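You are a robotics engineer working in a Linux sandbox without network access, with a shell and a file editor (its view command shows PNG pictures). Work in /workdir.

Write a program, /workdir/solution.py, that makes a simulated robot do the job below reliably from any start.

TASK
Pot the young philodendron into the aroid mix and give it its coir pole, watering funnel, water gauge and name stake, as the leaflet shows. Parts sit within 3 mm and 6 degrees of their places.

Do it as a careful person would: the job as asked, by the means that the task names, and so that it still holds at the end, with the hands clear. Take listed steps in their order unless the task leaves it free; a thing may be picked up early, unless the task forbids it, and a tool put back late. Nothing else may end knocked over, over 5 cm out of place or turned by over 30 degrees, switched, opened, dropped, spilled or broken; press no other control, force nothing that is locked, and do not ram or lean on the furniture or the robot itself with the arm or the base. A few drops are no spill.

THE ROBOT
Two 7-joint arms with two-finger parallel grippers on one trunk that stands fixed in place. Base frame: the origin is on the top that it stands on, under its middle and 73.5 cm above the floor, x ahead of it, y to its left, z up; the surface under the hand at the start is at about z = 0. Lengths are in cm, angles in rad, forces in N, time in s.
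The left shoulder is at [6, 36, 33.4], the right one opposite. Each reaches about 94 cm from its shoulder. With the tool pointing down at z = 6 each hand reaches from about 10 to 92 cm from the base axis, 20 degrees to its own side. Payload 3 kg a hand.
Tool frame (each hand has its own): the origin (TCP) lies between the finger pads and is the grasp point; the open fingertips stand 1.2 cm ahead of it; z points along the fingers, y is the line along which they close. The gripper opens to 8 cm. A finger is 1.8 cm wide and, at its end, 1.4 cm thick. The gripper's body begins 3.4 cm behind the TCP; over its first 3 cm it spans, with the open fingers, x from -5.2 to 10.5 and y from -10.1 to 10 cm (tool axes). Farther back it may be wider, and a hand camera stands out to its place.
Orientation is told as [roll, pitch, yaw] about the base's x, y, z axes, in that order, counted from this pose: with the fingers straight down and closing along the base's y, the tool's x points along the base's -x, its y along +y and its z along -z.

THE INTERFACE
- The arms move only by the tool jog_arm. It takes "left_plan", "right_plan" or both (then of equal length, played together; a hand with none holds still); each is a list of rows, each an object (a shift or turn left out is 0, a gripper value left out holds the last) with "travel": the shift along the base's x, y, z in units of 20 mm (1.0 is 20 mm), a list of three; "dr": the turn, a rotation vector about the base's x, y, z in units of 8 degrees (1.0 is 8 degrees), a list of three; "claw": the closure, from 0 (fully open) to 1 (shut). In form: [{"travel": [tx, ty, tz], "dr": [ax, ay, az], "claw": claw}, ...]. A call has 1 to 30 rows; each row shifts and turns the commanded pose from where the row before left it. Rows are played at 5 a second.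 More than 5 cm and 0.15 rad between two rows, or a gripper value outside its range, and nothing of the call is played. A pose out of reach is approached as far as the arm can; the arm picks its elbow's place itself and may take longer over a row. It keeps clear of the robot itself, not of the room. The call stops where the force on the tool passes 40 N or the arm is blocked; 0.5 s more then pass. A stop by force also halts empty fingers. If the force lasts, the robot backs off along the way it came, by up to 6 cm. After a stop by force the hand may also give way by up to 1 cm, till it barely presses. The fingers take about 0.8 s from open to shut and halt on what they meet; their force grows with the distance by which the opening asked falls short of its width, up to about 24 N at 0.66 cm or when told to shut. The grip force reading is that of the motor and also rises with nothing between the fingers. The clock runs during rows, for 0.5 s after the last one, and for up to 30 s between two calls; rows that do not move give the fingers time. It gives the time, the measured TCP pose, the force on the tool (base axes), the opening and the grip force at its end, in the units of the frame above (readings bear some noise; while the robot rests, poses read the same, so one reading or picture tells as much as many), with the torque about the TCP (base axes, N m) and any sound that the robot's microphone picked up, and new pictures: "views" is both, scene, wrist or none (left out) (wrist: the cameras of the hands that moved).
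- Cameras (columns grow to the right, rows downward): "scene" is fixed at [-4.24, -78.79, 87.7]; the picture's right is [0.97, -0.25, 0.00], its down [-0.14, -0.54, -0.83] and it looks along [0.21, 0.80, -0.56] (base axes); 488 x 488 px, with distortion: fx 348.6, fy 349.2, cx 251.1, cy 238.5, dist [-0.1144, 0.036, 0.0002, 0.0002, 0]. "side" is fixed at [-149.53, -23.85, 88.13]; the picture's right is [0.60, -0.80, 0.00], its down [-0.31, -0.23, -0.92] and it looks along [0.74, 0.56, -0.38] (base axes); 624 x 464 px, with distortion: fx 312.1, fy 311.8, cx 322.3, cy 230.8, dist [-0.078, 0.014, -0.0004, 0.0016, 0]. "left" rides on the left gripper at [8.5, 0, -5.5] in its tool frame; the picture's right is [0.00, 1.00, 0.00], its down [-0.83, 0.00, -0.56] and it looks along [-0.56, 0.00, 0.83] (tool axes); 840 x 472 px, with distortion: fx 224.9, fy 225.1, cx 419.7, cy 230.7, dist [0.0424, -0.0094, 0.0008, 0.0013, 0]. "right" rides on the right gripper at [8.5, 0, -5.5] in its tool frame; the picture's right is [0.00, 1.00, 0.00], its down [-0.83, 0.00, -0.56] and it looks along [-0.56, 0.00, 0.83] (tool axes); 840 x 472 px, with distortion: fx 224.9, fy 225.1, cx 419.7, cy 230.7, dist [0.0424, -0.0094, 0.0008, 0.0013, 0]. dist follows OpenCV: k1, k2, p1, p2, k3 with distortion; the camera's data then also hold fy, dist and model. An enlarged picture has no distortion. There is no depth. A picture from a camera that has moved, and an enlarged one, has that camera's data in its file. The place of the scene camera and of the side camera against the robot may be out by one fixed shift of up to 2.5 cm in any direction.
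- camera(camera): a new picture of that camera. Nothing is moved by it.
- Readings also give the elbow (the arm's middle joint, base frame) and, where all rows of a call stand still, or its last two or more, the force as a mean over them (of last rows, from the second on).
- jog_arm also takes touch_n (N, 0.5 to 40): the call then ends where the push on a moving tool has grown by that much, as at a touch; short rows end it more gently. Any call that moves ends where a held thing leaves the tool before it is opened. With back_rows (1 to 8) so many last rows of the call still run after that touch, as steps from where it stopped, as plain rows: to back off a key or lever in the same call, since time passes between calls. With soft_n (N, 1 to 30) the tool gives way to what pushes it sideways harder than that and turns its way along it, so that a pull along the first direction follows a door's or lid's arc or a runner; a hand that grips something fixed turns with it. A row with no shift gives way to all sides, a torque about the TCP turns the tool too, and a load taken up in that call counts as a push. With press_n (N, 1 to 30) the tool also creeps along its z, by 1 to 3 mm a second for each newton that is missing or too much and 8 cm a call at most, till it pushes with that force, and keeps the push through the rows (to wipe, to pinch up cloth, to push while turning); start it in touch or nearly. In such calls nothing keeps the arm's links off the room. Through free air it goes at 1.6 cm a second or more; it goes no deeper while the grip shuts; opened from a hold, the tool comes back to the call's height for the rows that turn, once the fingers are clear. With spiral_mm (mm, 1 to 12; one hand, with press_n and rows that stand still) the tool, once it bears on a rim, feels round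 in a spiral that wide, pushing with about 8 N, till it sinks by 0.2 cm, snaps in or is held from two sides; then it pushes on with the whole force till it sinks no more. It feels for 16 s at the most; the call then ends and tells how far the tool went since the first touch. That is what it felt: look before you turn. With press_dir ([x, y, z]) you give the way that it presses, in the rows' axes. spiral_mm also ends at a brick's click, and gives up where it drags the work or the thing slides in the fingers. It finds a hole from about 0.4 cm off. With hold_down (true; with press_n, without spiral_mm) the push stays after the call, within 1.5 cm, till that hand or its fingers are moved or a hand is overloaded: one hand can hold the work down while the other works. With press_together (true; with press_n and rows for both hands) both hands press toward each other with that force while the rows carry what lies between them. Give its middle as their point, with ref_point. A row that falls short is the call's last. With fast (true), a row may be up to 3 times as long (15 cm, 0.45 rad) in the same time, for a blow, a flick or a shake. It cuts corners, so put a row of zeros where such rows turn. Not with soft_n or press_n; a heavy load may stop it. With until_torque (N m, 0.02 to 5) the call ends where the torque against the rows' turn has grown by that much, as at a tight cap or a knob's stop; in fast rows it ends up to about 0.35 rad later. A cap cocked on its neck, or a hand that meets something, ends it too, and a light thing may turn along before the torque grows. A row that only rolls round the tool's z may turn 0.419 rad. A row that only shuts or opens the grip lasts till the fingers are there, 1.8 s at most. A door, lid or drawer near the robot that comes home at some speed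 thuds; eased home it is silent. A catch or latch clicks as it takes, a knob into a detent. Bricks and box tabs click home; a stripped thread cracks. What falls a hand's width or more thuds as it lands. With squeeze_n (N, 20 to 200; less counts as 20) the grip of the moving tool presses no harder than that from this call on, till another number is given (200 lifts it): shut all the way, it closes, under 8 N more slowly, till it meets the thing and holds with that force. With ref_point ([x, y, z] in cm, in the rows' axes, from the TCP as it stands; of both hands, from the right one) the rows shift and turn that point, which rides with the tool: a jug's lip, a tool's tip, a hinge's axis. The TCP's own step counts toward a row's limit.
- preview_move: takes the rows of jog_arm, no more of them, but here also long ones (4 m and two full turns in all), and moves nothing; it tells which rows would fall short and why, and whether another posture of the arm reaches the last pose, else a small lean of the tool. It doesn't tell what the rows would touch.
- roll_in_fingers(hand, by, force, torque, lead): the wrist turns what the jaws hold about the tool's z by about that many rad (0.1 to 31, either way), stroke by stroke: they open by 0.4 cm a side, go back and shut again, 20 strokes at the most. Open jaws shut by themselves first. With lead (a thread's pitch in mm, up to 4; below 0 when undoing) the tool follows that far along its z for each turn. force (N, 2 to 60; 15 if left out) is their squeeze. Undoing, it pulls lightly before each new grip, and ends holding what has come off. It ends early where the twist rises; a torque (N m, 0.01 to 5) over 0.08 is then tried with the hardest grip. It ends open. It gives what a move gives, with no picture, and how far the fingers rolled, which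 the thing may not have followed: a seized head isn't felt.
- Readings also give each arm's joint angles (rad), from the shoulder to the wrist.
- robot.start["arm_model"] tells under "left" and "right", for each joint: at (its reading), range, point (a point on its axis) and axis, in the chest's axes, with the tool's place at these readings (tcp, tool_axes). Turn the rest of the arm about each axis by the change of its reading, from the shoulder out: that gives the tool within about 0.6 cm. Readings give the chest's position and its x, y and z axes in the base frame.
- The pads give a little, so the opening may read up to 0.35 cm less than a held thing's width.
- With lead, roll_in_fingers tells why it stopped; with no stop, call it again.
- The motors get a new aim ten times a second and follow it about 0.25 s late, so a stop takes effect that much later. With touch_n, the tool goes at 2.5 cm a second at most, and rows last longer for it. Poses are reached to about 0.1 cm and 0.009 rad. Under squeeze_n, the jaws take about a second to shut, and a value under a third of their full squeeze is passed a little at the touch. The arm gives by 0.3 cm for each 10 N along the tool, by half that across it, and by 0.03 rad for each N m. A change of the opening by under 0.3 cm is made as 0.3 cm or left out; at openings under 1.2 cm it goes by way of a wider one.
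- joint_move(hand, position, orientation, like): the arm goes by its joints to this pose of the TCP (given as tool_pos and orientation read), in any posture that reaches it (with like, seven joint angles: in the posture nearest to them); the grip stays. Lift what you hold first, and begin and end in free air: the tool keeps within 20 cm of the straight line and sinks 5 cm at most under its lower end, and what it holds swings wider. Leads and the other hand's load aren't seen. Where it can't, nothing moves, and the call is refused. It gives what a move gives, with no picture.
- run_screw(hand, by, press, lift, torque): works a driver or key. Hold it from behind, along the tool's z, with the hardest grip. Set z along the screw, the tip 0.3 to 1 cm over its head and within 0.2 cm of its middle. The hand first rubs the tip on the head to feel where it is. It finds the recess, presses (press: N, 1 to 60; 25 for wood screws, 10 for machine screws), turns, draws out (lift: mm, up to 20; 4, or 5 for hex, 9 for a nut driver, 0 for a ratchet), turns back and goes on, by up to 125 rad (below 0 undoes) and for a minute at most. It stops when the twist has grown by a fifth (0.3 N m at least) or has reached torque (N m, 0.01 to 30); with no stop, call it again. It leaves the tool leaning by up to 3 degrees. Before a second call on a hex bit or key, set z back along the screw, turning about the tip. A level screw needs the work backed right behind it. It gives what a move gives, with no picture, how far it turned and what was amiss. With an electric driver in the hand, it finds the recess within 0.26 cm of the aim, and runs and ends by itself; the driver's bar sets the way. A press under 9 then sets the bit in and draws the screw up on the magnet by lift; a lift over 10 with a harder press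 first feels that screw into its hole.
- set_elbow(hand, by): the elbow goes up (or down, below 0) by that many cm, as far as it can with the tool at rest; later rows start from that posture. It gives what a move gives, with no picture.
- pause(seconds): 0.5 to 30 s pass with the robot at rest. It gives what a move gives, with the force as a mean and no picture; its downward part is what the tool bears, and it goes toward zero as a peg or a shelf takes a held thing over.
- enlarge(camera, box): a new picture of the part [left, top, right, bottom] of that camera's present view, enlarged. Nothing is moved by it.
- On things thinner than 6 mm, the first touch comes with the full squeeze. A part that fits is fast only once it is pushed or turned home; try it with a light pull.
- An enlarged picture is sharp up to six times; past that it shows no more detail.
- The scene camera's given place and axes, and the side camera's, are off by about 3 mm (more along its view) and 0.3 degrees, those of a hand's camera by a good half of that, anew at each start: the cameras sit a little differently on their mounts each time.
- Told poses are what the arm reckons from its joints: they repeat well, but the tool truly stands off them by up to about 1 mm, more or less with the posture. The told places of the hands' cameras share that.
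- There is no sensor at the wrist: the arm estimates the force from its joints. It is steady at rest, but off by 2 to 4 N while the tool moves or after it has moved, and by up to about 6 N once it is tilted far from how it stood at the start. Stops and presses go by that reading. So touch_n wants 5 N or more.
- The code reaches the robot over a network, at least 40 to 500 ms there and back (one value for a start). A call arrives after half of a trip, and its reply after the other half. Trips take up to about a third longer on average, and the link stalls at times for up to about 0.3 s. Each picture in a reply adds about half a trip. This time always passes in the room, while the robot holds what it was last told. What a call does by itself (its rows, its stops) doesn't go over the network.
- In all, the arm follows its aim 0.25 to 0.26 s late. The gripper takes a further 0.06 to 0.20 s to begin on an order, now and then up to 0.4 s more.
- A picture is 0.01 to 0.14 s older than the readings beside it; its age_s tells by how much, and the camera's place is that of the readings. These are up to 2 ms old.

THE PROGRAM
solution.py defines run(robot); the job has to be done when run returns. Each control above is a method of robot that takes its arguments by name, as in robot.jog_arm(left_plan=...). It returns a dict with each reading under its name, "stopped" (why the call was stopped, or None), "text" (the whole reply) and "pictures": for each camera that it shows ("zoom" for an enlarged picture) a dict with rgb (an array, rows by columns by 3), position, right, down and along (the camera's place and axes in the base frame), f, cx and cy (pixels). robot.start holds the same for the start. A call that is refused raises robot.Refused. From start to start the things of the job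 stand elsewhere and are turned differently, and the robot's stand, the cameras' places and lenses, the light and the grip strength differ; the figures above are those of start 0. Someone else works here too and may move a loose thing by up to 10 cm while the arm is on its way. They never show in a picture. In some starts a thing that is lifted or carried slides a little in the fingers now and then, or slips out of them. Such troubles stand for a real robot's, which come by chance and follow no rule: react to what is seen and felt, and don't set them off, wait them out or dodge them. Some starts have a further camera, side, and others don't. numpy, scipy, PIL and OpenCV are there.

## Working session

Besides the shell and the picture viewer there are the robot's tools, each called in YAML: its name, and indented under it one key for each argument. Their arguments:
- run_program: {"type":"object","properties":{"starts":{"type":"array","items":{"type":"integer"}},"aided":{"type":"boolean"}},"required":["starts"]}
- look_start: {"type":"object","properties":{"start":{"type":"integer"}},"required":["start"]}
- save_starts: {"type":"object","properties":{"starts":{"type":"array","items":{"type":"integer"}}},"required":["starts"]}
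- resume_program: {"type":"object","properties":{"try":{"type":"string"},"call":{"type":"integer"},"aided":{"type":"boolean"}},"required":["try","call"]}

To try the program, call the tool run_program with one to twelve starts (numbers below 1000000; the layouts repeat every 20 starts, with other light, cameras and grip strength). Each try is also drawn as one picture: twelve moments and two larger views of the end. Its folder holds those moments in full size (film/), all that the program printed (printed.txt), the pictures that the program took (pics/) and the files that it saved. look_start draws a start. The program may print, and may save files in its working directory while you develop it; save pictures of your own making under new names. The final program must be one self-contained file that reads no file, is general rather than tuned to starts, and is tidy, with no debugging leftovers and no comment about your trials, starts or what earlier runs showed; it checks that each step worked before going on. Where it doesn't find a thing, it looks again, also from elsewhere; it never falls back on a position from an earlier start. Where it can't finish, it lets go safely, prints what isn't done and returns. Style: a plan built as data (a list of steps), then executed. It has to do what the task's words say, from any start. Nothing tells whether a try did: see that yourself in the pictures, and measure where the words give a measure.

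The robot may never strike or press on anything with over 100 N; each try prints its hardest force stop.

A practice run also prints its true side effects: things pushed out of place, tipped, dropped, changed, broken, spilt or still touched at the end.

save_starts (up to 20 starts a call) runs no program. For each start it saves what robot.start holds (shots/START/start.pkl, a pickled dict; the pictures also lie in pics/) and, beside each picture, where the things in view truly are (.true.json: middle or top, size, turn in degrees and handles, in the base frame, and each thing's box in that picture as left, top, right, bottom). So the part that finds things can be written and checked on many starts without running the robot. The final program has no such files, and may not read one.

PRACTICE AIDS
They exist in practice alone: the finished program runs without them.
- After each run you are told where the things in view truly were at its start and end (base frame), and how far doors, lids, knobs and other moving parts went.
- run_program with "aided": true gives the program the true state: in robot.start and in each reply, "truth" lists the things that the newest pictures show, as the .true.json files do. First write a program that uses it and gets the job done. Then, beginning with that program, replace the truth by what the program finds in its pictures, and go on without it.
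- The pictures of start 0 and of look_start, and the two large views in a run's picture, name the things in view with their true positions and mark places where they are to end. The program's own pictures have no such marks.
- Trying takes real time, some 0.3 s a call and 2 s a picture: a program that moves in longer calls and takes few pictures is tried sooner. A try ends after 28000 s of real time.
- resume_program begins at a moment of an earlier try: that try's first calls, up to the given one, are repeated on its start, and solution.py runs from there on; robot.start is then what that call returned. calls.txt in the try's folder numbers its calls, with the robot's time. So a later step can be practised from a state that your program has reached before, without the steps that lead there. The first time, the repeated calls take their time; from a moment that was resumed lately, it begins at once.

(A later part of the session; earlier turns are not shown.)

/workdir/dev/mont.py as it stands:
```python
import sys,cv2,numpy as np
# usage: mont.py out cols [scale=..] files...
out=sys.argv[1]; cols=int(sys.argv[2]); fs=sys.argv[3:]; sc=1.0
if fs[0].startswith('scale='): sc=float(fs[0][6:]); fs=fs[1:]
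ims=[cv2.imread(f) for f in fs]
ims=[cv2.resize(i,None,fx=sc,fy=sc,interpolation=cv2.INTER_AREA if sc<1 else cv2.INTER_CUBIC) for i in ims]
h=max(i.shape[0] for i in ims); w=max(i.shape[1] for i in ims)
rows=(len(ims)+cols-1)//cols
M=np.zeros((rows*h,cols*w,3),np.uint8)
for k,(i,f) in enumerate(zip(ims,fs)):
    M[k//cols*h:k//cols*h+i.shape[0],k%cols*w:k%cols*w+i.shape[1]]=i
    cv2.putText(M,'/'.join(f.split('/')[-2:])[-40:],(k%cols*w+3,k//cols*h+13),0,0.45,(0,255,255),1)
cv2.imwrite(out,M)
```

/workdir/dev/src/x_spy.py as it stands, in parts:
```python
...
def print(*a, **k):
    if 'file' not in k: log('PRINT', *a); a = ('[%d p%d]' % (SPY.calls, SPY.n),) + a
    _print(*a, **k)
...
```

run_program:
  starts: [1,2,4,10,13,18]
  aided: true

```text
start 1: the program ran to its end; ended at 1022 s after 542 calls; force stops 0; side effects: none; picture: runs/028_start1/film.png
truly, at the start (base frame, cm): young philodendron middle [31.9, 11.8, 8.5], turned 131.0 degrees; coir pole section middle [50.7, -14.9, 5.4], turned 141.0 degrees; coir pole section middle [48.8, -35.4, 5.4], turned 96.0 degrees; coir pole section middle [47.9, -27.5, 5.4], turned -80.0 degrees; watering funnel middle [29.8, -46.4, 3.3], turned -129.0 degrees; water gauge middle [42.0, 25.0, 4.8], turned -133.0 degrees; bamboo name stake middle [43.1, 18.5, 4.9], turned -90.0 degrees; leaflet middle [65.6, -12.7, 13.3], turned -88.0 degrees; glazed planter middle [35.0, -11.5, 6.4], turned -90.0 degrees; work board middle [36.2, -11.5, 1.8], turned -90.0 degrees
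truly, at the end (base frame, cm): young philodendron middle [16.6, 4.8, 3.8], turned -35.0 degrees; coir pole section middle [50.7, -14.9, 5.4], turned 141.0 degrees; coir pole section middle [48.8, -35.4, 5.4], turned 96.0 degrees; coir pole section middle [47.9, -27.5, 5.4], turned -80.0 degrees; watering funnel middle [29.8, -46.4, 3.3], turned -129.0 degrees; water gauge middle [38.4, 5.6, 1.9], turned -103.0 degrees; bamboo name stake middle [43.1, 18.5, 4.9], turned -90.0 degrees
p55] name stake: the left hand was stopped: it fell short of its goal
[419 p55] name stake: the left hand was stopped: it fell short of its goal
[423 p55] name stake: the left hand was stopped: it fell short of its goal
[427 p55] name stake: the left hand was stopped: it fell short of its goal
[431 p55] name stake: the left hand was stopped: it fell short of its goal
[435 p55] name stake: the left hand was stopped: it fell short of its goal
[439 p55] name stake: the left hand was stopped: it fell short of its goal
[443 p55] name stake: the left hand was stopped: it fell short of its goal
[447 p55] name stake: the left hand was stopped: it fell short of its goal
[451 p55] name stake: the left hand was stopped: it fell short of its goal
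[455 p55] name stake: the left hand was stopped: it fell short of its goal
[459 p55] name stake: the left hand was stopped: it fell short of its goal
[462 p55] HOPELESS name stake the name stake could not be fitted
[467 p55] first pole section: the left hand was stopped: it fell short of its goal
[472 p55] first pole section: the left hand was stopped: it fell short of its goal
[477 p55] first pole section: the left hand was stopped: it fell short of its goal
[482 p55] first pole section: the left hand was stopped: it fell short of its goal
[487 p55] first pole section: the left hand was stopped: it fell short of its goal
[492 p55] first pole section: the left hand was stopped: it fell short of its goal
[497 p55] first pole section: the left hand was stopped: it fell short of its goal
[502 p55] first pole section: the left hand was stopped: it fell short of its goal
[507 p55] first pole section: the left hand was stopped: it fell short of its goal
[512 p55] first pole section: the left hand was stopped: it fell short of its goal
[517 p55] first pole section: the left hand was stopped: it fell short of its goal
[522 p55] first pole section: the left hand was stopped: it fell short of its goal
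[525 p55] HOPELESS first pole section the first pole section could not be fitted
[528 p55] HOPELESS second pole section the first pole section is not in its place
[531 p55] HOPELESS third pole section the second pole section is not in its place
[534 p55] HOPELESS funnel the third pole section is not in its place
[542 p55] Stopped: the left hand was stopped: it fell short of its goal.
[542 p55] Not fitted: philodendron, water gauge, name stake, first pole section, second pole section, third pole section, funnel.
[542 p55] t 1022.2 cpu 255

start 2: the program ran to its end; ended at 1745 s after 753 calls; force stops 0; side effects: none; picture: runs/028_start2/film.png
truly, at the start (base frame, cm): young philodendron middle [32.2, 15.8, 8.5], turned 23.0 degrees; coir pole section middle [41.5, -15.9, 5.4], turned 136.0 degrees; coir pole section middle [40.3, -39.2, 5.4], turned 17.0 degrees; coir pole section middle [48.6, -7.5, 5.4], turned -130.0 degrees; watering funnel middle [38.2, -28.6, 3.3], turned -143.0 degrees; water gauge middle [46.6, 23.4, 4.8], turned 75.0 degrees; bamboo name stake middle [43.1, 28.5, 4.9], turned -90.0 degrees; leaflet middle [66.2, -6.4, 13.3], turned -89.0 degrees; glazed planter middle [35.0, -1.5, 6.4], turned -90.0 degrees; work board middle [36.2, -1.5, 1.8], turned -90.0 degrees
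truly, at the end (base frame, cm): young philodendron middle [20.3, 13.1, 4.1], turned 91.0 degrees; coir pole section middle [38.4, -1.4, 21.4], turned 136.0 degrees; coir pole section middle [38.4, -1.5, 28.4], turned 18.0 degrees; coir pole section middle [38.3, -1.5, 14.4], turned 140.0 degrees; watering funnel middle [38.4, -1.5, 33.3], turned -142.0 degrees; water gauge middle [36.5, -6.3, 10.6], turned 75.0 degrees; bamboo name stake middle [36.2, 3.2, 10.1], turned 90.0 degrees
[36 p7] DEV dropped philodendron [31.3   6.37 27.76]
[36 p7] philodendron: the left hand was stopped: the held thing left the tool
[233 p30] philodendron: no hand can take it there
[239 p31] philodendron: no hand can take it there
[310 p40] HOPELESS philodendron no philodendron was found
[336 p45] DEV dropped water gauge [41.09  7.36 22.07]
[336 p45] water gauge: the left hand was stopped: the held thing left the tool
[402 p58] DEV dropped name stake [39.69 16.85 20.25]
[402 p58] name stake: the left hand was stopped: the held thing left the tool
[441 p64] name stake: the right hand was stopped: it fell short of its goal
[601 p94] DEV dropped third pole section [ 40.68 -27.68  35.15]
[601 p94] third pole section: the right hand was stopped: the held thing left the tool
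[667 p107] DEV dropped funnel [41.45 -4.99 41.15]
[667 p107] funnel: the right hand was stopped: the held thing left the tool
[753 p121] Not fitted: philodendron.
[753 p121] t 1744.7 cpu 315

start 4: the program ran to its end; ended at 1355 s after 722 calls; force stops 0; side effects: none; picture: runs/028_start4/film.png
truly, at the start (base frame, cm): young philodendron middle [46.4, 13.9, 8.5], turned 1.0 degrees; coir pole section middle [32.9, -17.0, 5.4], turned -77.0 degrees; coir pole section middle [33.8, -25.2, 5.4], turned 16.0 degrees; coir pole section middle [42.0, -17.9, 5.4], turned 78.0 degrees; watering funnel middle [45.6, -37.3, 3.3], turned 95.0 degrees; water gauge middle [33.4, 36.5, 4.8], turned -26.0 degrees; bamboo name stake middle [43.1, 28.5, 4.9], turned -90.0 degrees; leaflet middle [64.4, 0.0, 13.3], turned -90.0 degrees; glazed planter middle [35.0, -1.5, 6.4], turned -90.0 degrees; work board middle [36.2, -1.5, 1.8], turned -90.0 degrees
truly, at the end (base frame, cm): young philodendron middle [48.0, 2.1, 4.7], turned -149.0 degrees; coir pole section middle [38.4, -1.5, 14.4], turned -32.0 degrees; coir pole section middle [38.4, -1.5, 21.4], turned 16.0 degrees; coir pole section middle [38.4, -1.5, 28.4], turned 78.0 degrees; watering funnel middle [38.4, -1.4, 33.3], turned 99.0 degrees; water gauge middle [36.5, -6.3, 10.6], turned -13.0 degrees; bamboo name stake middle [36.2, 3.2, 10.1], turned 91.0 degrees
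[36 p7] DEV dropped philodendron [39.68  7.33 27.8 ]
[36 p7] philodendron: the left hand was stopped: the held thing left the tool
[62 p11] philodendron: no hand can take it there
[112 p16] philodendron: no hand can take it there
[118 p17] philodendron: no hand can take it there
[124 p18] philodendron: no hand can take it there
[145 p21] philodendron: no hand can take it there
[151 p22] philodendron: no hand can take it there
[158 p23] philodendron: no hand can take it there
[164 p24] philodendron: no hand can take it there
[184 p27] philodendron: no hand can take it there
[186 p27] HOPELESS philodendron the philodendron could not be fitted
[212 p32] DEV dropped water gauge [35.15 13.46 22.06]
[212 p32] water gauge: the left hand was stopped: the held thing left the tool
[278 p45] DEV dropped name stake [37.68  9.27 20.41]
[278 p45] name stake: the left hand was stopped: the held thing left the tool
[405 p62] name stake: the right hand was stopped: it fell short of its goal
[571 p94] DEV dropped third pole section [40.64 -8.05 35.01]
[571 p94] third pole section: the right hand was stopped: the held thing left the tool
[679 p113] DEV dropped funnel [ 44.06 -22.37  41.09]
[679 p113] funnel: the right hand was stopped: the held thing left the tool
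[722 p121] Not fitted: philodendron.
[722 p121] t 1354.8 cpu 269

start 10: the program ran to its end; ended at 745 s after 423 calls; force stops 0; side effects: none; picture: runs/028_start10/film.png
truly, at the start (base frame, cm): young philodendron middle [28.3, 23.6, 8.5], turned -112.0 degrees; coir pole section middle [24.8, -10.2, 5.4], turned -109.0 degrees; coir pole section middle [43.6, -29.9, 5.4], turned -166.0 degrees; coir pole section middle [39.8, -11.7, 5.4], turned -18.0 degrees; watering funnel middle [34.9, -28.2, 3.3], turned -38.0 degrees; water gauge middle [42.6, 28.7, 4.8], turned 75.0 degrees; bamboo name stake middle [38.1, 33.5, 4.9], turned -90.0 degrees; leaflet middle [60.4, 1.8, 13.3], turned -89.0 degrees; glazed planter middle [30.0, 3.5, 6.4], turned -90.0 degrees; work board middle [31.2, 3.5, 1.8], turned -90.0 degrees
truly, at the end (base frame, cm): young philodendron middle [25.0, 3.8, 14.1], turned -90.0 degrees; coir pole section middle [24.8, -10.2, 5.4], turned -109.0 degrees; coir pole section middle [43.6, -29.9, 5.4], turned -166.0 degrees; coir pole section middle [39.8, -11.7, 5.4], turned -18.0 degrees; watering funnel middle [34.9, -28.2, 3.3], turned -38.0 degrees; water gauge middle [31.5, -1.3, 10.6], turned 45.0 degrees; bamboo name stake middle [22.4, -23.1, 1.1], turned -93.0 degrees; glazed planter middle [30.0, 3.5, 6.4], turned -90.0 degrees; work board middle [31.2, 3.5, 1.8], turned -90.0 degrees; leaflet middle [60.4, 1.8, 13.3], turned -89.0 degrees
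 was stopped: the held thing left the tool
[193 p36] DEV dropped name stake [35.29 24.2  20.28]
[193 p36] name stake: the left hand was stopped: the held thing left the tool
[217 p40] name stake: the left hand was stopped: it fell short of its goal
[275 p47] name stake: the left hand was stopped: it fell short of its goal
[289 p48] name stake: the left hand was stopped: it fell short of its goal
[303 p49] name stake: the left hand was stopped: it fell short of its goal
[317 p50] name stake: the left hand was stopped: it fell short of its goal
[337 p51] name stake: the left hand was stopped: it fell short of its goal
[341 p51] name stake: the left hand was stopped: it fell short of its goal
[345 p51] name stake: the left hand was stopped: it fell short of its goal
[349 p51] name stake: the left hand was stopped: it fell short of its goal
[353 p51] name stake: the left hand was stopped: it fell short of its goal
[356 p51] HOPELESS name stake the name stake could not be fitted
[360 p51] first pole section: the left hand was stopped: it fell short of its goal
[364 p51] first pole section: the left hand was stopped: it fell short of its goal
[368 p51] first pole section: the left hand was stopped: it fell short of its goal
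[372 p51] first pole section: the left hand was stopped: it fell short of its goal
[376 p51] first pole section: the left hand was stopped: it fell short of its goal
[380 p51] first pole section: the left hand was stopped: it fell short of its goal
[384 p51] first pole section: the left hand was stopped: it fell short of its goal
[388 p51] first pole section: the left hand was stopped: it fell short of its goal
[392 p51] first pole section: the left hand was stopped: it fell short of its goal
[396 p51] first pole section: the left hand was stopped: it fell short of its goal
[400 p51] first pole section: the left hand was stopped: it fell short of its goal
[404 p51] first pole section: the left hand was stopped: it fell short of its goal
[407 p51] HOPELESS first pole section the first pole section could not be fitted
[410 p51] HOPELESS second pole section the first pole section is not in its place
[413 p51] HOPELESS third pole section the second pole section is not in its place
[416 p51] HOPELESS funnel the third pole section is not in its place
[423 p51] Stopped: the left hand was stopped: it fell short of its goal.
[423 p51] Not fitted: name stake, first pole section, second pole section, third pole section, funnel.
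[423 p51] t 744.5 cpu 65

start 13: the program ran to its end; ended at 2088 s after 964 calls; force stops 2, the hardest at 40 N; side effects: none; picture: runs/028_start13/film.png
truly, at the start (base frame, cm): young philodendron middle [34.6, 18.6, 8.5], turned 175.0 degrees; coir pole section middle [48.3, -6.3, 5.4], turned -107.0 degrees; coir pole section middle [47.0, -24.8, 5.4], turned -174.0 degrees; coir pole section middle [47.6, -15.2, 5.4], turned 172.0 degrees; watering funnel middle [50.8, -32.0, 3.3], turned -14.0 degrees; water gauge middle [34.4, 34.2, 4.8], turned -16.0 degrees; bamboo name stake middle [43.1, 28.5, 4.9], turned -90.0 degrees; leaflet middle [66.0, -6.5, 13.3], turned -90.0 degrees; glazed planter middle [35.0, -1.5, 6.4], turned -90.0 degrees; work board middle [36.2, -1.5, 1.8], turned -90.0 degrees
truly, at the end (base frame, cm): young philodendron middle [19.3, 15.2, 4.1], turned -1.0 degrees; coir pole section middle [48.3, -6.3, 5.4], turned -107.0 degrees; coir pole section middle [47.0, -24.8, 5.4], turned -174.0 degrees; coir pole section middle [47.6, -15.2, 5.4], turned 172.0 degrees; watering funnel middle [50.8, -32.0, 3.3], turned -14.0 degrees; water gauge middle [32.0, -22.9, 1.9], turned 66.0 degrees; bamboo name stake middle [26.3, 15.3, 1.1], turned -91.0 degrees; glazed planter middle [35.0, -1.5, 6.4], turned -90.0 degrees; work board middle [36.2, -1.5, 1.8], turned -90.0 degrees; work board middle [21.4, -1.5, -13.0], turned -90.0 degrees
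e: the left hand was stopped: it fell short of its goal
[642 p82] HOPELESS water gauge the water gauge could not be fitted
[671 p87] DEV dropped name stake [37.57  9.32 20.47]
[671 p87] name stake: the left hand was stopped: the held thing left the tool
[741 p96] name stake: something is in the way of the fingers
[758 p98] name stake: something is in the way of the fingers
[776 p100] name stake: something is in the way of the fingers
[794 p102] name stake: something is in the way of the fingers
[812 p104] name stake: something is in the way of the fingers
[829 p106] name stake: something is in the way of the fingers
[847 p108] name stake: something is in the way of the fingers
[862 p110] name stake: it is no longer where it was
[877 p112] name stake: something is in the way of the fingers
[894 p114] name stake: something is in the way of the fingers
[897 p114] HOPELESS name stake the name stake could not be fitted
[901 p114] first pole section: the right hand was stopped: it fell short of its goal
[905 p114] first pole section: the right hand was stopped: it fell short of its goal
[909 p114] first pole section: the right hand was stopped: it fell short of its goal
[913 p114] first pole section: the right hand was stopped: it fell short of its goal
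[917 p114] first pole section: the right hand was stopped: it fell short of its goal
[921 p114] first pole section: the right hand was stopped: it fell short of its goal
[925 p114] first pole section: the right hand was stopped: it fell short of its goal
[929 p114] first pole section: the right hand was stopped: it fell short of its goal
[933 p114] first pole section: the right hand was stopped: it fell short of its goal
[937 p114] first pole section: the right hand was stopped: it fell short of its goal
[941 p114] first pole section: the right hand was stopped: it fell short of its goal
[945 p114] first pole section: the right hand was stopped: it fell short of its goal
[948 p114] HOPELESS first pole section the first pole section could not be fitted
[951 p114] HOPELESS second pole section the first pole section is not in its place
[954 p114] HOPELESS third pole section the second pole section is not in its place
[957 p114] HOPELESS funnel the third pole section is not in its place
[964 p114] Stopped: the right hand was stopped: it fell short of its goal.
[964 p114] Not fitted: philodendron, water gauge, name stake, first pole section, second pole section, third pole section, funnel.
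[964 p114] t 2088.1 cpu 733

start 18: the program ran to its end; ended at 1304 s after 688 calls; force stops 0; side effects: none; picture: runs/028_start18/film.png
truly, at the start (base frame, cm): young philodendron middle [24.8, 21.0, 8.5], turned -50.0 degrees; coir pole section middle [28.6, -10.1, 5.4], turned -101.0 degrees; coir pole section middle [36.7, -33.8, 5.4], turned -118.0 degrees; coir pole section middle [45.9, -9.8, 5.4], turned 100.0 degrees; watering funnel middle [34.2, -19.5, 3.3], turned 35.0 degrees; water gauge middle [38.2, 38.2, 4.8], turned -79.0 degrees; bamboo name stake middle [38.1, 33.5, 4.9], turned -90.0 degrees; leaflet middle [60.2, 0.4, 13.3], turned -88.0 degrees; glazed planter middle [30.0, 3.5, 6.4], turned -90.0 degrees
truly, at the end (base frame, cm): young philodendron middle [25.0, 3.8, 14.1], turned -90.0 degrees; coir pole section middle [33.4, 3.5, 21.4], turned -101.0 degrees; coir pole section middle [33.4, 3.5, 28.4], turned -117.0 degrees; coir pole section middle [33.4, 3.5, 14.4], turned 130.0 degrees; watering funnel middle [33.5, 3.5, 33.3], turned 38.0 degrees; water gauge middle [31.5, -1.3, 10.6], turned -140.0 degrees; bamboo name stake middle [21.7, -29.5, 1.1], turned -93.0 degrees
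[48 p9] DEV dropped philodendron [25.31 10.76 27.78]
[48 p9] philodendron: the right hand was stopped: the held thing left the tool
[160 p28] DEV dropped water gauge [34.17 14.52 22.04]
[160 p28] water gauge: the left hand was stopped: the held thing left the tool
[227 p41] DEV dropped name stake [33.29 16.74 20.37]
[227 p41] name stake: the left hand was stopped: the held thing left the tool
[297 p52] name stake: the left hand was stopped: it fell short of its goal
[354 p59] name stake: the left hand was stopped: it fell short of its goal
[367 p60] name stake: the left hand was stopped: it fell short of its goal
[381 p61] name stake: the left hand was stopped: it fell short of its goal
[395 p62] name stake: the left hand was stopped: it fell short of its goal
[411 p63] name stake: the left hand was stopped: it fell short of its goal
[426 p64] name stake: the left hand was stopped: it fell short of its goal
[443 p65] name stake: the left hand was stopped: it fell short of its goal
[458 p66] name stake: the left hand was stopped: it fell short of its goal
[475 p67] HOPELESS name stake the name stake could not be fitted
[580 p88] DEV dropped third pole section [ 36.72 -20.27  35.05]
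[580 p88] third pole section: the right hand was stopped: the held thing left the tool
[645 p101] DEV dropped funnel [35.36 -9.56 41.14]
[645 p101] funnel: the right hand was stopped: the held thing left the tool
[688 p109] Not fitted: name stake.
[688 p109] t 1303.7 cpu 118
```

```bash
cd /workdir; cat dev/t_stakeface.py | head -20; grep -E "DEV|GRASP|SHOVE|PRINT" runs/028_start10/log.txt | sed -n 1,32p | cut -c1-175; ls runs/028_start10/*stake*png runs/028_start2/*stake*png | tr '\n' ' ' | sed 's/runs\/028_//g'
```

```text
import pickle,glob,cv2,numpy as np
tiles=[]
for f in sorted(glob.glob('runs/019_start[1456]/d*.pkl'))+sorted(glob.glob('runs/017_start2/d*.pkl')):
    d=pickle.load(open(f,'rb')); m=d['meta']
    t=[t for t in d['truth'] if 'stake' in t['name']]
    if not t: continue
    c=np.array(t[0]['centre'])+(0,0,2); v=c-m['position']
    z=v@m['along']; 
    if z<3: continue
    u=np.array([v@m['right']/z*m['f']+m['cx'],v@m['down']/z*m['f']+m['cy']])
    side=v[0]/np.linalg.norm(v)
    im=cv2.imread(f[:-4]+'.png'); r=int(3*m['f']/z)
    if abs(side)>0.3 and (u>r).all() and u[0]<840-r and u[1]<472-r:
        tiles.append((side,r,cv2.resize(im[int(u[1])-r:int(u[1])+r,int(u[0])-r:int(u[0])+r],(260,260)),f))
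a=sorted([t for t in tiles if t[0]>0],key=lambda t:-t[0]*t[1])[:5]; b=sorted([t for t in tiles if t[0]<0],key=lambda t:t[0]*t[1])[:5]
print([(round(t[0],2),t[3]) for t in a+b])
rows=[np.hstack([t[2] for t in r]+[np.zeros((260,260,3),np.uint8)]*(5-len(r))) for r in (a,b)]
cv2.imwrite('view/a.png',np.vstack(rows))
[16 p3] GRASP 1s right philodendron tilt 0 at [28.29 23.5   8.45] grip 0 [28. 23. 15.] [  0.  10. 170.] -> planter0 [25.  3. 20.] [ -0.  10. 192.]
[48 p9] PRINT DEV dropped philodendron [26.72 13.04 27.65]
[48 p9] PRINT philodendron: the right hand was stopped: the held thing left the tool
[64 p11] GRASP 1s right philodendron tilt 0 at [27.81 19.84  8.45] grip 0 [28. 19. 15.] [  0.  10. 164.] -> planter0 [25.  3. 20.] [ -0.  10. 192.]
[107 p19] GRASP 2s left gauge tilt 0 at [42.43 28.71  4.64] grip 0 [42. 29.  7.] [-0. 20. -0.] -> planter0 [32. -1. 13.] [-0. 20.  0.]
[127 p23] PRINT DEV dropped water gauge [36.61 12.61 22.19]
[127 p23] PRINT water gauge: the left hand was stopped: the held thing left the tool
[135 p24] GRASP 2s left gauge tilt 0 at [38.76 18.77  4.64] grip 0 [39. 19.  7.] [ 0. 20. 30.] -> planter0 [32. -1. 13.] [-0. 20.  0.]
[173 p32] GRASP 0s left stake tilt 0 at [37.83 33.45  4.84] grip 0 [38. 34.  7.] [ 0. 50. 90.] -> planter0 [31.  9. 13.] [ 0. 50. 90.]
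[193 p36] PRINT DEV dropped name stake [35.29 24.2  20.28]
[193 p36] PRINT name stake: the left hand was stopped: the held thing left the tool
[202 p37] GRASP 1s left stake tilt 90 at [32.53 29.1   1.1 ] grip 2 [30. 29.  2.] [ 0. 15. -1.] -> board90 [ 22. -24.   2.] [ 0. 15. -1.]
[217 p40] PRINT name stake: the left hand was stopped: it fell short of its goal
[236 p42] GRASP 1s left stake tilt 90 at [32.66 29.05  1.1 ] grip 2 [30. 29.  2.] [   0.  -15. -181.] -> board90 [ 22. -24.   2.] [   0.  -15. -181.]
[271 p47] GRASP 0s left stake tilt 90 at [ 23.88 -23.77   1.1 ] grip 2 [ 21. -24.   2.] [  0. -20.  -1.] -> holder0 [39. 34.  7.] [ 0. 70.  0.]
[275 p47] PRINT name stake: the left hand was stopped: it fell short of its goal
[284 p48] GRASP 0s left stake tilt 90 at [ 23.81 -23.68   1.1 ] grip 2 [ 21. -24.   2.] [  -0.   55. -181.] -> holder0 [39. 34.  7.] [  -0.  -35. -180.]
[289 p48] PRINT name stake: the left hand was stopped: it fell short of its goal
[299 p49] GRASP 0s left stake tilt 90 at [ 23.94 -23.77   1.1 ] grip 2 [ 21. -24.   2.] [  -0.   30. -180.] -> holder0 [39. 34.  7.] [  -0.  -60. -180.]
[303 p49] PRINT name stake: the left hand was stopped: it fell short of its goal
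[312 p50] GRASP 1s left stake tilt 90 at [ 23.84 -23.74   1.1 ] grip 2 [ 21. -24.   2.] [   0.    5. -181.] -> board90 [ 22. -25.   2.] [   0.    5. -136.]
[317 p50] PRINT name stake: the left hand was stopped: it fell short of its goal
[327 p51] GRASP 0s None
[327 p51] SHOVE 1s stake [ 23.86 -23.73   1.1 ] ('left', array([ 29.61, -25.38,   2.62]), array([  0., -20., -16.]), array([ 24.61, -23.95,   2.62]))
[337 p51] PRINT name stake: the left hand was stopped: it fell short of its goal
[341 p51] PRINT name stake: the left hand was stopped: it fell short of its goal
[345 p51] PRINT name stake: the left hand was stopped: it fell short of its goal
[349 p51] PRINT name stake: the left hand was stopped: it fell short of its goal
[353 p51] PRINT name stake: the left hand was stopped: it fell short of its goal
[356 p51] PRINT HOPELESS name stake the name stake could not be fitted
[360 p51] PRINT first pole section: the left hand was stopped: it fell short of its goal
[364 p51] PRINT first pole section: the left hand was stopped: it fell short of its goal
start10/d033_sight_stake.png start10/d034_sight_stake.png start10/d035_sight_stake.png start10/d036_held_stake.png start10/d038_sight_stake.png start10/d039_sight_stake.png start10/d040_held_stake.png start10/d041_held_stake.png start10/d043_sight_stake.png start10/d044_sight_stake.png start10/d045_held_stake.png start10/d046_held_stake.png start2/d055_sight_stake.png start2/d056_sight_stake.png start2/d057_sight_stake.png start2/d058_held_stake.png start2/d060_sight_stake.png start2/d061_sight_stake.png start2/d062_held_stake.png start2/d064_held_stake.png start2/d067_sight_stake.png start2/d068_sight_stake.png start2/d069_sight_stake.png start2/d070_held_stake.png start2/d072_held_stake.png start2/d073_sight_stake.png 
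```

```bash
cd /workdir; python dev/t_stakeface.py >/dev/null; cp view/a.png view/b.png; python dev/mont.py view/a.png 3 runs/028_start10/d038_sight_stake.png runs/028_start10/d040_held_stake.png runs/028_start2/d060_sight_stake.png runs/028_start2/d067_sight_stake.png runs/028_start2/d072_held_stake.png runs/028_start13/d096_sight_stake.png; python -c "
import cv2,numpy as np
a=cv2.imread('view/a.png');b=cv2.imread('view/b.png');a=cv2.resize(a,(1300,a.shape[0]*1300//a.shape[1]),interpolation=cv2.INTER_AREA);cv2.imwrite('view/a.png',np.vstack([b,a]))"; dev/L 028_start10 202 222; dev/L 028_start10 271 280; dev/L 028_start10 327 345
```

```text
[202 p37] stock 3.1s 
[202 p37] GRASP 1s left stake tilt 90 at [32.53 29.1   1.1 ] grip 2 [30. 29.  2.] [ 0. 15. -1.] -> board90 [ 22. -24.   2.] [ 0. 15. -1.]
[203 p37] jog l 6 [31.5  29.16 37.97] [ 0.  14.9 -0.2] w 8.0 F [-2.8, -0.1, 2.0] 
[204 p37] jog l 12 [31.59 29.14  8.1 ] [ 0.2 15.2 -0.7] w 8.0 F [-0.7, -0.5, 1.3] 
[205 p37] jog l 2 [31.58 29.14  8.1 ] [ 0.2 15.1 -0.7] w 5.35 F [-0.5, -0.4, 1.2] 
[207 p38] SIGHT stake True [36.06 29.1   1.13] err [-0.09  0.02  0.03] tilt 90.0/90 yaw 89.6/-90.0 
[208 p38] jog l 5 [30.89 29.17  5.29] [ 0.2 15.2 -0.2] w 5.35 F [-0.2, 0.0, 2.4] 
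[210 p39] SIGHT stake True [36.06 29.08  1.15] err [-0.09  0.01  0.05] tilt 90.0/90 yaw 89.6/-90.0 
[211 p39] jog l 6 [30.02 29.11  2.36] [ 0.1 14.7 -0.7] w 5.35 F [1.2, -1.1, 0.5] 
[212 p39] jog l 4 [29.95 29.06  2.37] [-0.3 14.7 -0.7] w 3.51 F [0.0, -1.2, 2.1] 
[213 p39] jog l 6 [29.96 29.11  5.9 ] [-0.3 14.7 -0.8] w 3.51 F [-1.8, -1.5, 0.7] 
[215 p40]     held fit 0.74 foot [-0.08  0.    0.19] swing 1.8 before err [-0.14 -0.02 -0.02] tilt 90.0/90 yaw 90.0/-90.0
[215 p40] HELD slid 0.00 err [-0.14 -0.02 -0.02] tilt 90.0/90 yaw 90.0/-90.0
[216 p40] jog l 12 [29.94 29.15 26.93] [-0.3 14.8 -0.7] w 3.51 F [-1.0, 1.9, 0.2] 
[217 p40] jog l 27 [ 21.98 -21.38  26.87] [ 0.3 14.8 -0.6] w 3.51 F [-1.5, 0.3, 2.4] 
[217 p40] PRINT name stake: the left hand was stopped: it fell short of its goal
[219 p40] jog l 26 [29.96 29.2  26.89] [ 0.3 14.8 -0.6] w 3.51 F [-1.6, -0.7, 0.5] 
[220 p40] jog l 12 [30.08 29.07  5.59] [-0.2 14.6 -0.8] w 3.51 F [-3.1, 0.5, 0.6] 
[222 p41]     held fit 0.73 foot [-0.08  0.    0.19] swing 1.8 before err [-0.24  0.06 -0.  ] tilt 90.1/90 yaw 89.9/-90.0
[222 p41] HELD slid 0.00 err [-0.24  0.06 -0.  ] tilt 90.1/90 yaw 89.9/-90.0
[271 p47] stock 2.3s 
[271 p47] GRASP 0s left stake tilt 90 at [ 23.88 -23.77   1.1 ] grip 2 [ 21. -24.   2.] [  0. -20.  -1.] -> holder0 [39. 34.  7.] [ 0. 70.  0.]
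[272 p47] jog r 5 [ 46.83 -19.56  38.02] [ 0.4 34.3  0.5] w 8.0 F [-1.7, -2.0, 1.1] 
[273 p47] jog r 14 [ 38.01 -55.99  38.03] [ 0.   0.  -0.2] w 8.0 F [0.9, -1.6, 2.2] 
[274 p47] jog r 1 [ 38.02 -55.96  38.03] [-0.1  0.1 -0.2] w 8.0 F [0.9, -1.6, 2.1] 
[275 p47] jog l 28 [ 20.31 -19.27  38.04] [  0.2 -18.6  -0.6] w 4.81 F [-2.2, 3.0, 0.2] 
[275 p47] PRINT name stake: the left hand was stopped: it fell short of its goal
[277 p47] jog l 8 [ 19.67 -19.24  39.98] [  0.  -18.6  -0.6] w 4.81 F [-0.6, 2.5, -0.3] 
[279 p47] jog l 27 [37.91 55.91 39.93] [-0.4 -0.5 -0.1] w 4.81 F [-1.1, 0.1, 0.7] 
[280 p47] jog l 1 [38.05 56.01 37.99] [ 0.2  0.4 -0.1] w 4.81 F [0.1, 1.3, 0.6] 
[327 p51] stock 3.1s 
[327 p51] GRASP 0s None
[327 p51] SHOVE 1s stake [ 23.86 -23.73   1.1 ] ('left', array([ 29.61, -25.38,   2.62]), array([  0., -20., -16.]), array([ 24.61, -23.95,   2.62]))
[328 p51] jog l 2 [38.12 55.99 38.  ] [0.  0.1 0.2] w 0.0 F [-1.9, -0.3, -1.6] 
[329 p51] jog r 5 [ 46.91 -19.58  37.99] [ 0.3 34.3 -0.1] w 8.0 F [-1.9, -2.0, 0.9] 
[330 p51] jog r 14 [ 37.95 -56.    38.  ] [-0.3  0.2  0.3] w 8.0 F [1.5, -0.9, 1.7] 
[331 p51] jog r 1 [ 38.06 -56.01  37.97] [-0.1 -0.1 -0.2] w 8.0 F [1.2, -1.2, 1.3] 
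[332 p51] jog l 28 [ 29.6  -25.33  37.93] [  0.1 -20.  -16. ] w 0.0 F [0.6, 3.4, 0.3] 
[333 p51] jog l 12 [ 29.68 -25.29   8.56] [  0.  -20.1 -15.9] w 0.0 F [-0.4, 1.8, 0.4] 
[334 p51] jog l 8 [ 29.53 -25.42   2.7 ] [  0.  -20.1 -16. ] w 0.0 F [0.3, 0.9, 0.6] 
[335 p51] jog l 8 [ 24.71 -23.97   2.82] [ -0.1 -20.2 -15.9] w 0.0 F [0.5, 0.3, 5.0] 
[336 p51] jog l 1 [ 25.6  -24.29   2.84] [  0. -20. -16.] w 0.0 F [-3.4, 1.1, 4.9] 
[337 p51] jog l 8 [ 25.6  -24.22   6.  ] [  0.  -20.1 -16. ] w 0.0 F [-0.4, 1.3, -0.4] 
[337 p51] PRINT name stake: the left hand was stopped: it fell short of its goal
[339 p51] jog l 9 [ 25.62 -24.22   6.01] [  0.  -20.1 -16. ] w 0.0 F [-0.2, 1.4, -0.4] 
[341 p51] jog l 12 [ 25.62 -24.22   6.  ] [  0.  -20.1 -16. ] w 0.0 F [-0.2, 1.3, -0.4] 
[341 p51] PRINT name stake: the left hand was stopped: it fell short of its goal
[343 p51] jog l 9 [ 25.62 -24.22   6.01] [  0.  -20.1 -16. ] w 0.0 F [-0.2, 1.3, -0.4] 
[345 p51] jog l 12 [ 25.62 -24.22   6.01] [  0.  -20.1 -16. ] w 0.0 F [-0.2, 1.2, -0.4] 
[345 p51] PRINT name stake: the left hand was stopped: it fell short of its goal
```

View /workdir/view/a.png

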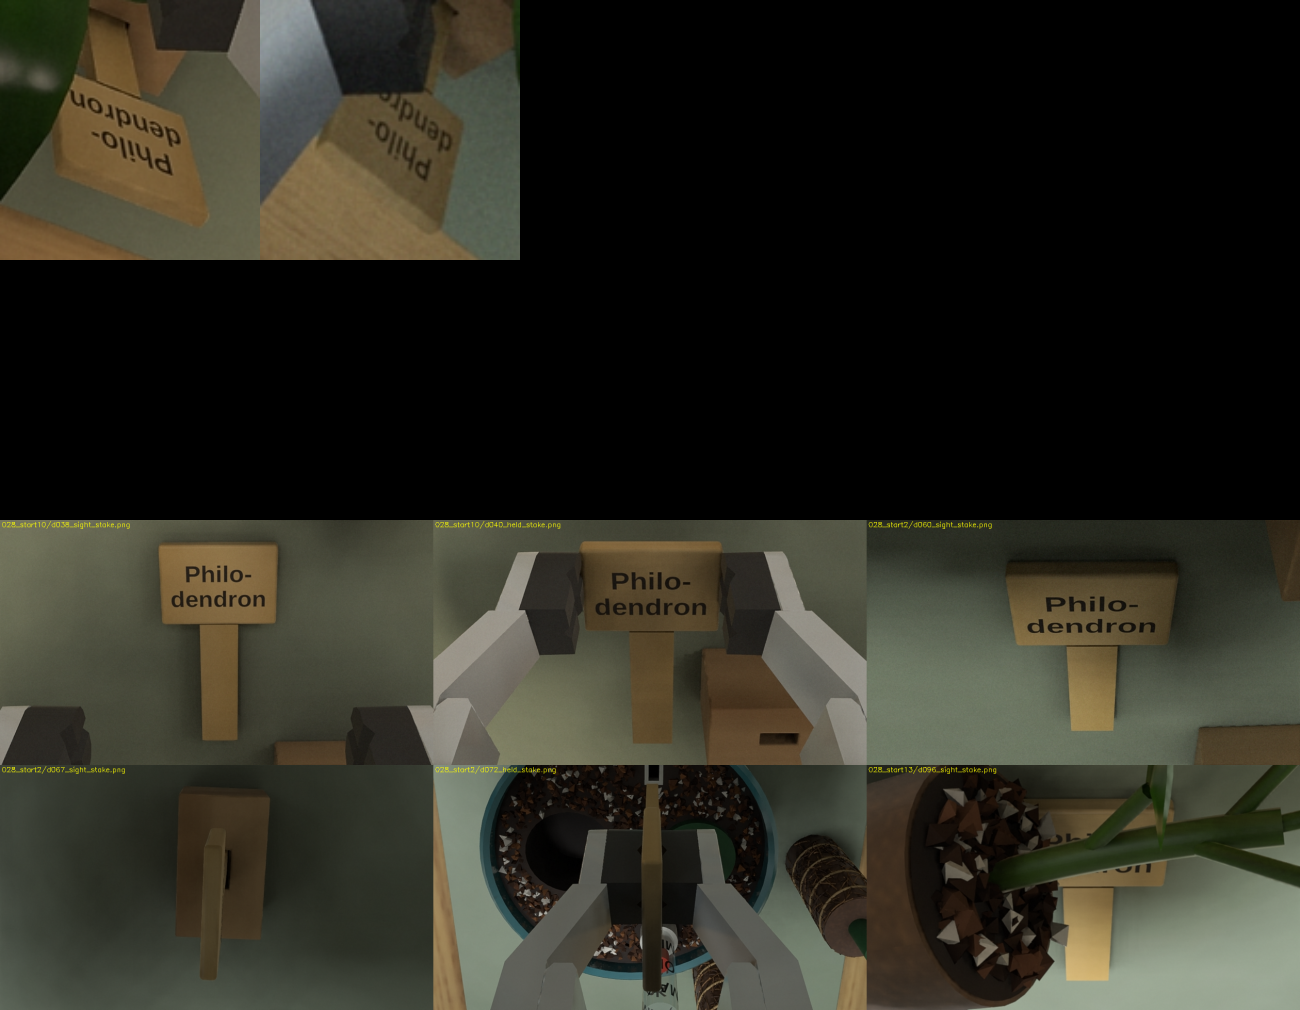

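```bash
cd /workdir; for s in 1 13 2 4 18; do echo == $s; awk '/ jog /{p2=p1;p1=$0} /GRASP|SHOVE/{g=$0} /fell short/{ if (p1!=last && n<5) {print substr(g,1,165); print "   " substr(p2,1,70); print "   " substr(p1,1,70); n++}; last=p1}' runs/028_start$s/log.txt | awk '!seen[$0]++'; done
```

```text
== 1
[347 p51] GRASP 1s left gauge tilt 93 at [34.84  6.56  1.9 ] grip 1 [36.  7.  2.] [  -0.  -23. -156.] -> board0 [34.  7.  6.] [   0.   70. -201.]
   [375 p55] jog l 30 [32.61  7.77 37.92] [   1.1   58.9 -177.4] w 3.02 F
   [376 p55] jog l 9 [32.81  7.82 37.81] [   1.3   59.4 -176.8] w 3.02 F 
   [380 p55] jog l 1 [32.63  7.87 38.06] [   1.3   59.4 -176.8] w 3.02 F 
   [381 p55] jog l 19 [32.79  7.93 37.84] [   2.5   59.7 -175.2] w 3.02 F
   [385 p55] jog l 30 [32.85  8.06 37.81] [   3.6   59.5 -173.5] w 3.02 F
   [386 p55] jog l 5 [33.07  8.12 37.72] [   3.9   60.  -172.7] w 3.02 F 
   [390 p55] jog l 30 [32.94  8.33 37.73] [   4.2   60.4 -171.9] w 3.02 F
   [391 p55] jog l 5 [32.98  8.44 37.65] [   5.1   60.3 -170.6] w 3.02 F 
   [393 p55] jog l 8 [32.74  8.49 37.73] [   5.5   60.7 -170.3] w 3.02 F 
   [395 p55] jog l 6 [32.82  8.55 38.26] [   5.5   60.7 -170.8] w 3.02 F 
== 13
[389 p51] GRASP 2s right gauge tilt 93 at [34.97 16.09  1.9 ] grip 1 [33. 17.  2.] [ -0.  48. 154.] -> board0 [36. 16.  6.] [  0. -45. 199.]
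   [393 p51] jog r 5 [29.38 18.83 38.01] [ -0.1  48.  153.7] w 2.99 F [-2
   [394 p51] jog r 12 [29.3  18.85 25.76] [ -0.1  48.1 154.2] w 2.99 F [-
[438 p57] GRASP 2s left gauge tilt 93 at [ 32.14 -22.69   1.9 ] grip 1 [ 31. -22.   2.] [  0. -18. -26.] -> board0 [ 32. -23.   6.] [   0.   75. -161.]
   [456 p60] jog l 16 [ 31.01 -22.54  11.16] [ -0.1  -0.1 -93.8] w 1.51 F
   [457 p60] jog l 25 [ 31.22 -22.74  11.16] [  -0.3   31.1 -121.9] w 1.5
[477 p62] GRASP 2s left gauge tilt 93 at [ 31.99 -22.8    1.9 ] grip 1 [ 30. -22.   2.] [  0. -18. -26.] -> board0 [ 32. -23.   6.] [   0.   75. -191.]
   [495 p65] jog l 30 [ 30.91 -22.29  11.01] [ -0.1  14.2 -82.6] w 1.51 F
   [496 p65] jog l 13 [ 30.89 -22.3   11.02] [ -0.1  14.2 -82.6] w 1.51 F
[516 p67] GRASP 2s left gauge tilt 93 at [ 31.92 -22.88   1.9 ] grip 1 [ 30. -22.   2.] [  -0.   48. -205.] -> board0 [ 32. -22.   6.] [   0.  -45. -130.]
   [521 p67] jog l 13 [ 26.39 -20.18  37.98] [  0.1  47.7 154.7] w 3.02 F
   [522 p67] jog l 12 [ 26.41 -20.18  34.21] [  0.1  47.7 154.8] w 3.02 F
[533 p68] GRASP 2s left gauge tilt 93 at [ 32.02 -22.79   1.9 ] grip 1 [ 30. -22.   2.] [  0. -18. -26.] -> board0 [ 32. -22.   6.] [  -0.   75. -221.]
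   [551 p71] jog l 30 [ 30.92 -22.15  11.12] [  0.   12.7 -89.7] w 1.51 F
   [552 p71] jog l 18 [ 30.9  -22.17  11.14] [  0.   12.6 -89.7] w 1.51 F
== 2
[410 p59] GRASP 0s right stake tilt 90 at [37.12 22.99  1.1 ] grip 2 [35. 23.  2.] [ -0. -20.  -3.] -> holder0 [42. 28.  7.] [ -0.  70. 182.]
   [440 p64] jog r 2 [41.73 28.61  7.41] [   0.9   69.9 -179. ] w 4.8 F [
   [441 p64] jog r 8 [41.29 28.51  7.58] [   0.9   69.9 -179. ] w 4.8 F [
== 4
[355 p55] GRASP 0s right stake tilt 90 at [25.51 15.27  1.1 ] grip 2 [23. 15.  2.] [ -0. -15.  -1.] -> holder0 [42. 29.  7.] [ -0.  75. 180.]
   [404 p62] jog r 2 [41.88 28.49  7.49] [  0.2  71.1 179.6] w 4.8 F [1.7
   [405 p62] jog r 9 [41.7  28.55  7.59] [  0.2  71.1 179.6] w 4.8 F [2.2
== 18
[282 p49] GRASP 1s left stake tilt 90 at [30.72 22.    1.1 ] grip 2 [28. 22.  2.] [-0. 15.  0.] -> board90 [ 22. -30.   2.] [-0. 15.  0.]
   [296 p52] jog l 12 [28.26 22.09 27.02] [ 0.1 15.1  0. ] w 3.49 F [-1.0
   [297 p52] jog l 26 [ 22.59 -21.59  26.92] [ 0.1 15.1  0. ] w 3.49 F [-
[350 p59] GRASP 0s left stake tilt 90 at [ 23.89 -29.84   1.1 ] grip 2 [ 21. -30.   2.] [ -0. -20.  -1.] -> holder0 [39. 34.  7.] [ 0. 70.  0.]
   [353 p59] jog r 1 [ 37.99 -56.05  38.02] [ 0.   0.1 -0.3] w 8.0 F [1.1
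   [354 p59] jog l 30 [ 20.96 -21.97  37.99] [  0.  -18.1  -0.7] w 4.8 F 
[362 p60] GRASP 0s left stake tilt 90 at [ 23.91 -29.77   1.1 ] grip 2 [ 21. -30.   2.] [   0.   55. -181.] -> holder0 [39. 34.  7.] [  -0.  -35. -180.]
   [366 p60] jog l 30 [21.61 -9.27 37.99] [   0.1   41.6 -137.9] w 4.8 F 
   [367 p60] jog l 10 [ 21.13 -11.13  37.97] [   0.4   43.  -141.6] w 4.8
[377 p61] GRASP 0s left stake tilt 90 at [ 23.83 -29.94   1.1 ] grip 2 [ 21. -30.   2.] [  -0.   30. -181.] -> holder0 [39. 34.  7.] [  -0.  -60. -180.]
   [380 p61] jog l 30 [ 21.5  -16.67  38.03] [  -0.3   25.3 -153.6] w 4.8
   [381 p61] jog l 6 [ 21.17 -17.72  38.  ] [   0.    25.7 -155.5] w 4.8 
[390 p62] GRASP 1s left stake tilt 90 at [ 23.84 -29.88   1.1 ] grip 2 [ 21. -30.   2.] [  -0.    5. -182.] -> board90 [ 22. -20.   2.] [  -0.    5. -182.]
   [394 p62] jog l 2 [ 20.79 -29.41  38.  ] [  0.4   5.2 179. ] w 4.8 F [
   [395 p62] jog l 12 [ 20.73 -29.43  36.48] [  0.4   5.2 179.1] w 4.8 F 
```

```bash
cd /workdir; dev/L 028_start1 347 376 | cut -c1-110 | grep -v held | tail -22; cat > solution.py <<'EOF'
import numpy as np, time
np.set_printoptions(precision=2,suppress=True)
def run(robot):
    r=robot.start
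    print(r['text'][:700])
    print({k:np.array(v) for k,v in r.get('arm_model',{}).get('left',{}).items() if k=='range'})
    for rows in ([{'travel':[0,0,1]},{'dr':[0,0,3]},{'travel':[0,10,0],'dr':[0,0,5]}],[{'dr':[0,3,0]},{'dr':[0,3,0]}]):
        t=time.time(); p=robot.preview_move(left_plan=rows); print(time.time()-t,{k:v for k,v in p.items() if k not in ('truth',)})
    try:
        r=robot.joint_move(hand='left',position=[38,56,38],orientation=[0,0,0],like=[0.248,-0.014,0.082,2.201,0.002,0.953,0.33]); print(r['text'][:500])
    except robot.Refused as e: print('REF',e)
EOF
```

```text
[353 p52] SIGHT gauge True [31.74  4.99  2.03] err [ 0.17  0.13 -0.07] tilt 93.0/93 
[354 p52] jog l 6 [37.74  7.78  5.11] [  -0.3  -22.9 -155.1] w 3.5 F [-0.9, 1.4, 5.1] 
[356 p53] SIGHT gauge True [31.49  4.96  1.94] err [-0.06  0.08 -0.17] tilt 93.0/93 
[357 p53] jog l 6 [36.55  7.27  2.36] [   0.   -23.2 -155.2] w 3.52 F [0.3, -0.8, 7.7] 
[358 p53] jog l 4 [36.54  7.28  2.36] [  -0.1  -23.  -155.2] w 1.52 F [-2.0, -0.7, 8.9] 
[359 p53] jog l 6 [36.49  7.3   5.73] [  -0.1  -23.1 -155.2] w 1.52 F [-1.7, -0.3, 1.1] 
[361 p54] HELD slid 0.17 err [-0.56 -0.24 -0.39] tilt 93.2/92
[362 p54] jog l 5 [36.48  7.31 11.72] [  -0.1  -23.  -155.2] w 1.52 F [-1.3, -1.3, 1.6] 
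[363 p54] jog l 25 [34.11  6.79 11.74] [ -0.3  69.9 159. ] w 1.52 F [-3.2, -1.0, 3.7] 
[364 p54] jog l 1 [34.15  6.86 10.22] [  0.9  70.5 160.2] w 1.52 F [-4.3, -0.2, 4.9] 
[366 p55] HELD slid 0.48 err [ 0.38 -0.12 -0.47] tilt 8.7/1
[367 p55] jog l 4 [34.33  6.74 10.22] [  0.9  61.7 160.2] w 1.52 F [-2.9, 0.6, 4.1] 
[368 p55] jog l 5 [34.39  6.68  7.58] [ -0.1  61.7 159.3] w 1.52 F [-2.0, -0.6, 5.8] 
[370 p55] jog l 1 [34.39  6.71  7.58] [  1.   61.7 160.3] w 1.52 F [-3.4, -0.9, 4.4] 
[371 p55] jog l 10 [34.32  6.7   6.5 ] [  0.9  61.7 160.3] w 1.52 F [-2.2, 0.5, 6.6] stopped in row 10 (left h
[371 p55] LOWER gauge gap -0.52 [-0.03 -0.04]
[372 p55] jog l 2 [34.32  6.7   6.49] [  0.9  61.7 160.2] w 3.02 F [-1.9, 0.5, 5.9] 
[373 p55] jog l 9 [29.42  8.61  9.28] [  1.   61.7 160.3] w 3.02 F [-1.4, -0.6, 3.5] 
[374 p55] jog l 11 [29.38  8.61 38.05] [  0.1  61.7 159.5] w 3.02 F [-2.1, 2.4, 2.2] 
[375 p55] jog l 30 [32.61  7.77 37.92] [   1.1   58.9 -177.4] w 3.02 F [-2.4, 1.9, 4.1] 
[376 p55] jog l 9 [32.81  7.82 37.81] [   1.3   59.4 -176.8] w 3.02 F [-2.1, 0.5, 2.4] 
[376 p55] PRINT water gauge: the left hand was stopped: it fell short of its goal
```

resume_program:
  try: "runs/028_start1"
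  call: 376

```text
start 1: the program ran to its end; ended at 851 s after 3 calls; force stops 0; side effects: none; picture: runs/029_start1/film.png
truly, at the start (base frame, cm): young philodendron middle [31.9, 11.8, 8.5], turned 131.0 degrees; coir pole section middle [50.7, -14.9, 5.4], turned 141.0 degrees; coir pole section middle [48.8, -35.4, 5.4], turned 96.0 degrees; coir pole section middle [47.9, -27.5, 5.4], turned -80.0 degrees; watering funnel middle [29.8, -46.4, 3.3], turned -129.0 degrees; water gauge middle [42.0, 25.0, 4.8], turned -133.0 degrees; bamboo name stake middle [43.1, 18.5, 4.9], turned -90.0 degrees; leaflet middle [65.6, -12.7, 13.3], turned -88.0 degrees; glazed planter middle [35.0, -11.5, 6.4], turned -90.0 degrees; work board middle [36.2, -11.5, 1.8], turned -90.0 degrees
truly, at the end (base frame, cm): young philodendron middle [16.6, 4.8, 3.8], turned -35.0 degrees; coir pole section middle [50.7, -14.9, 5.4], turned 141.0 degrees; coir pole section middle [48.8, -35.4, 5.4], turned 96.0 degrees; coir pole section middle [47.9, -27.5, 5.4], turned -80.0 degrees; watering funnel middle [29.8, -46.4, 3.3], turned -129.0 degrees; water gauge middle [38.4, 5.6, 1.9], turned -103.0 degrees; bamboo name stake middle [43.1, 18.5, 4.9], turned -90.0 degrees
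time: 846.1
left_tool_pos: [32.8, 7.81, 37.79]
left_orientation: [0.023, 1.037, -3.086]
left_force: [-2.1, 0.5, 2.4]
left_ft_torque: [-0.36, 0.04, -0.31]
left_gripper_width: 3.02
left_grasp_force: 0.1
left_joint angles: [-0.339, -1.061, 1.11, 2.372, -2.848, -0.569, 0.737]
left_elbow: [-15.8, 20.38, 51.99]
left hand out of reach, approached as far as the arm can: row 1 (row 1: joint 5, 6 at its end (1 is at the shoulder); short by 0.6 cm and 0.087 rad)
right_tool_pos: [38.02, -55.93, 38.01]
right_orientation: [-0.002, 0.002, -0.002]
right_force: [-1.5, 0.3, -1.5]
right_ft_torque: [-0.01, -0.02, 0.1]
right_gripper_width: 3.02
right_grasp_force: 0.1
right_joint angles: [-0.445, -0.567, -0.096, 
{'range': array([[-2.86,  2.86],
       [-1.73,  1.73],
       [-2.86,  2.86],
       [ 0.1 ,  3.04],
       [-2.86,  2.86],
       [-0.58,  3.12],
       [-3.65,  2.08]])}
0.18621587753295898 {'stopped': None, 'text': 'left hand would fall short: row 1, 2, 3 (row 1: joint 5, 6 at its end (1 is at the shoulder); short by 1.2 cm and 0.017 rad; another posture of the arm reaches the last pose)', 'left hand would fall short': 'row 1, 2, 3 (row 1: joint 5, 6 at its end (1 is at the shoulder); short by 1.2 cm and 0.017 rad; another posture of the arm reaches the last pose)', 'pictures': {}}
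0.11978292465209961 {'stopped': None, 'text': 'left hand would fall short: row 1, 2 (row 1: joint 5, 6 at its end (1 is at the shoulder); short by 0.1 cm and 0.401 rad; another posture of the arm reaches the last pose)', 'left hand would fall short': 'row 1, 2 (row 1: joint 5, 6 at its end (1 is at the shoulder); short by 0.1 cm and 0.401 rad; another posture of the arm reaches the last pose)', 'pictures': {}}
time: 850.5
left_tool_pos: [38.03, 56.01, 38.01]
left_orientation: [-0.002, 0.0, 0.002]
left_force: [1.6, 0.7, 2.1]
left_ft_torque: [-0.16, 0.22, 0.15]
left_gripper_width: 3.02
left_grasp_force: 0.1
left_joint angles: [0.038, -0.651, -0.504, 2.482, -0.311, 1.262, -0.278]
left_elbow: [-7.23, 40.48, 62.91]
right_tool_pos: [38.02, -55.94, 38.01]
right_orientation: [-0.002, 0.002, -0.002]
right_force: [-1.2, 0.2, -1.0]
right_ft_torque: [-0.02, -0.02, 0.1]
right_gripper_width: 3.02
right_grasp_force:
```

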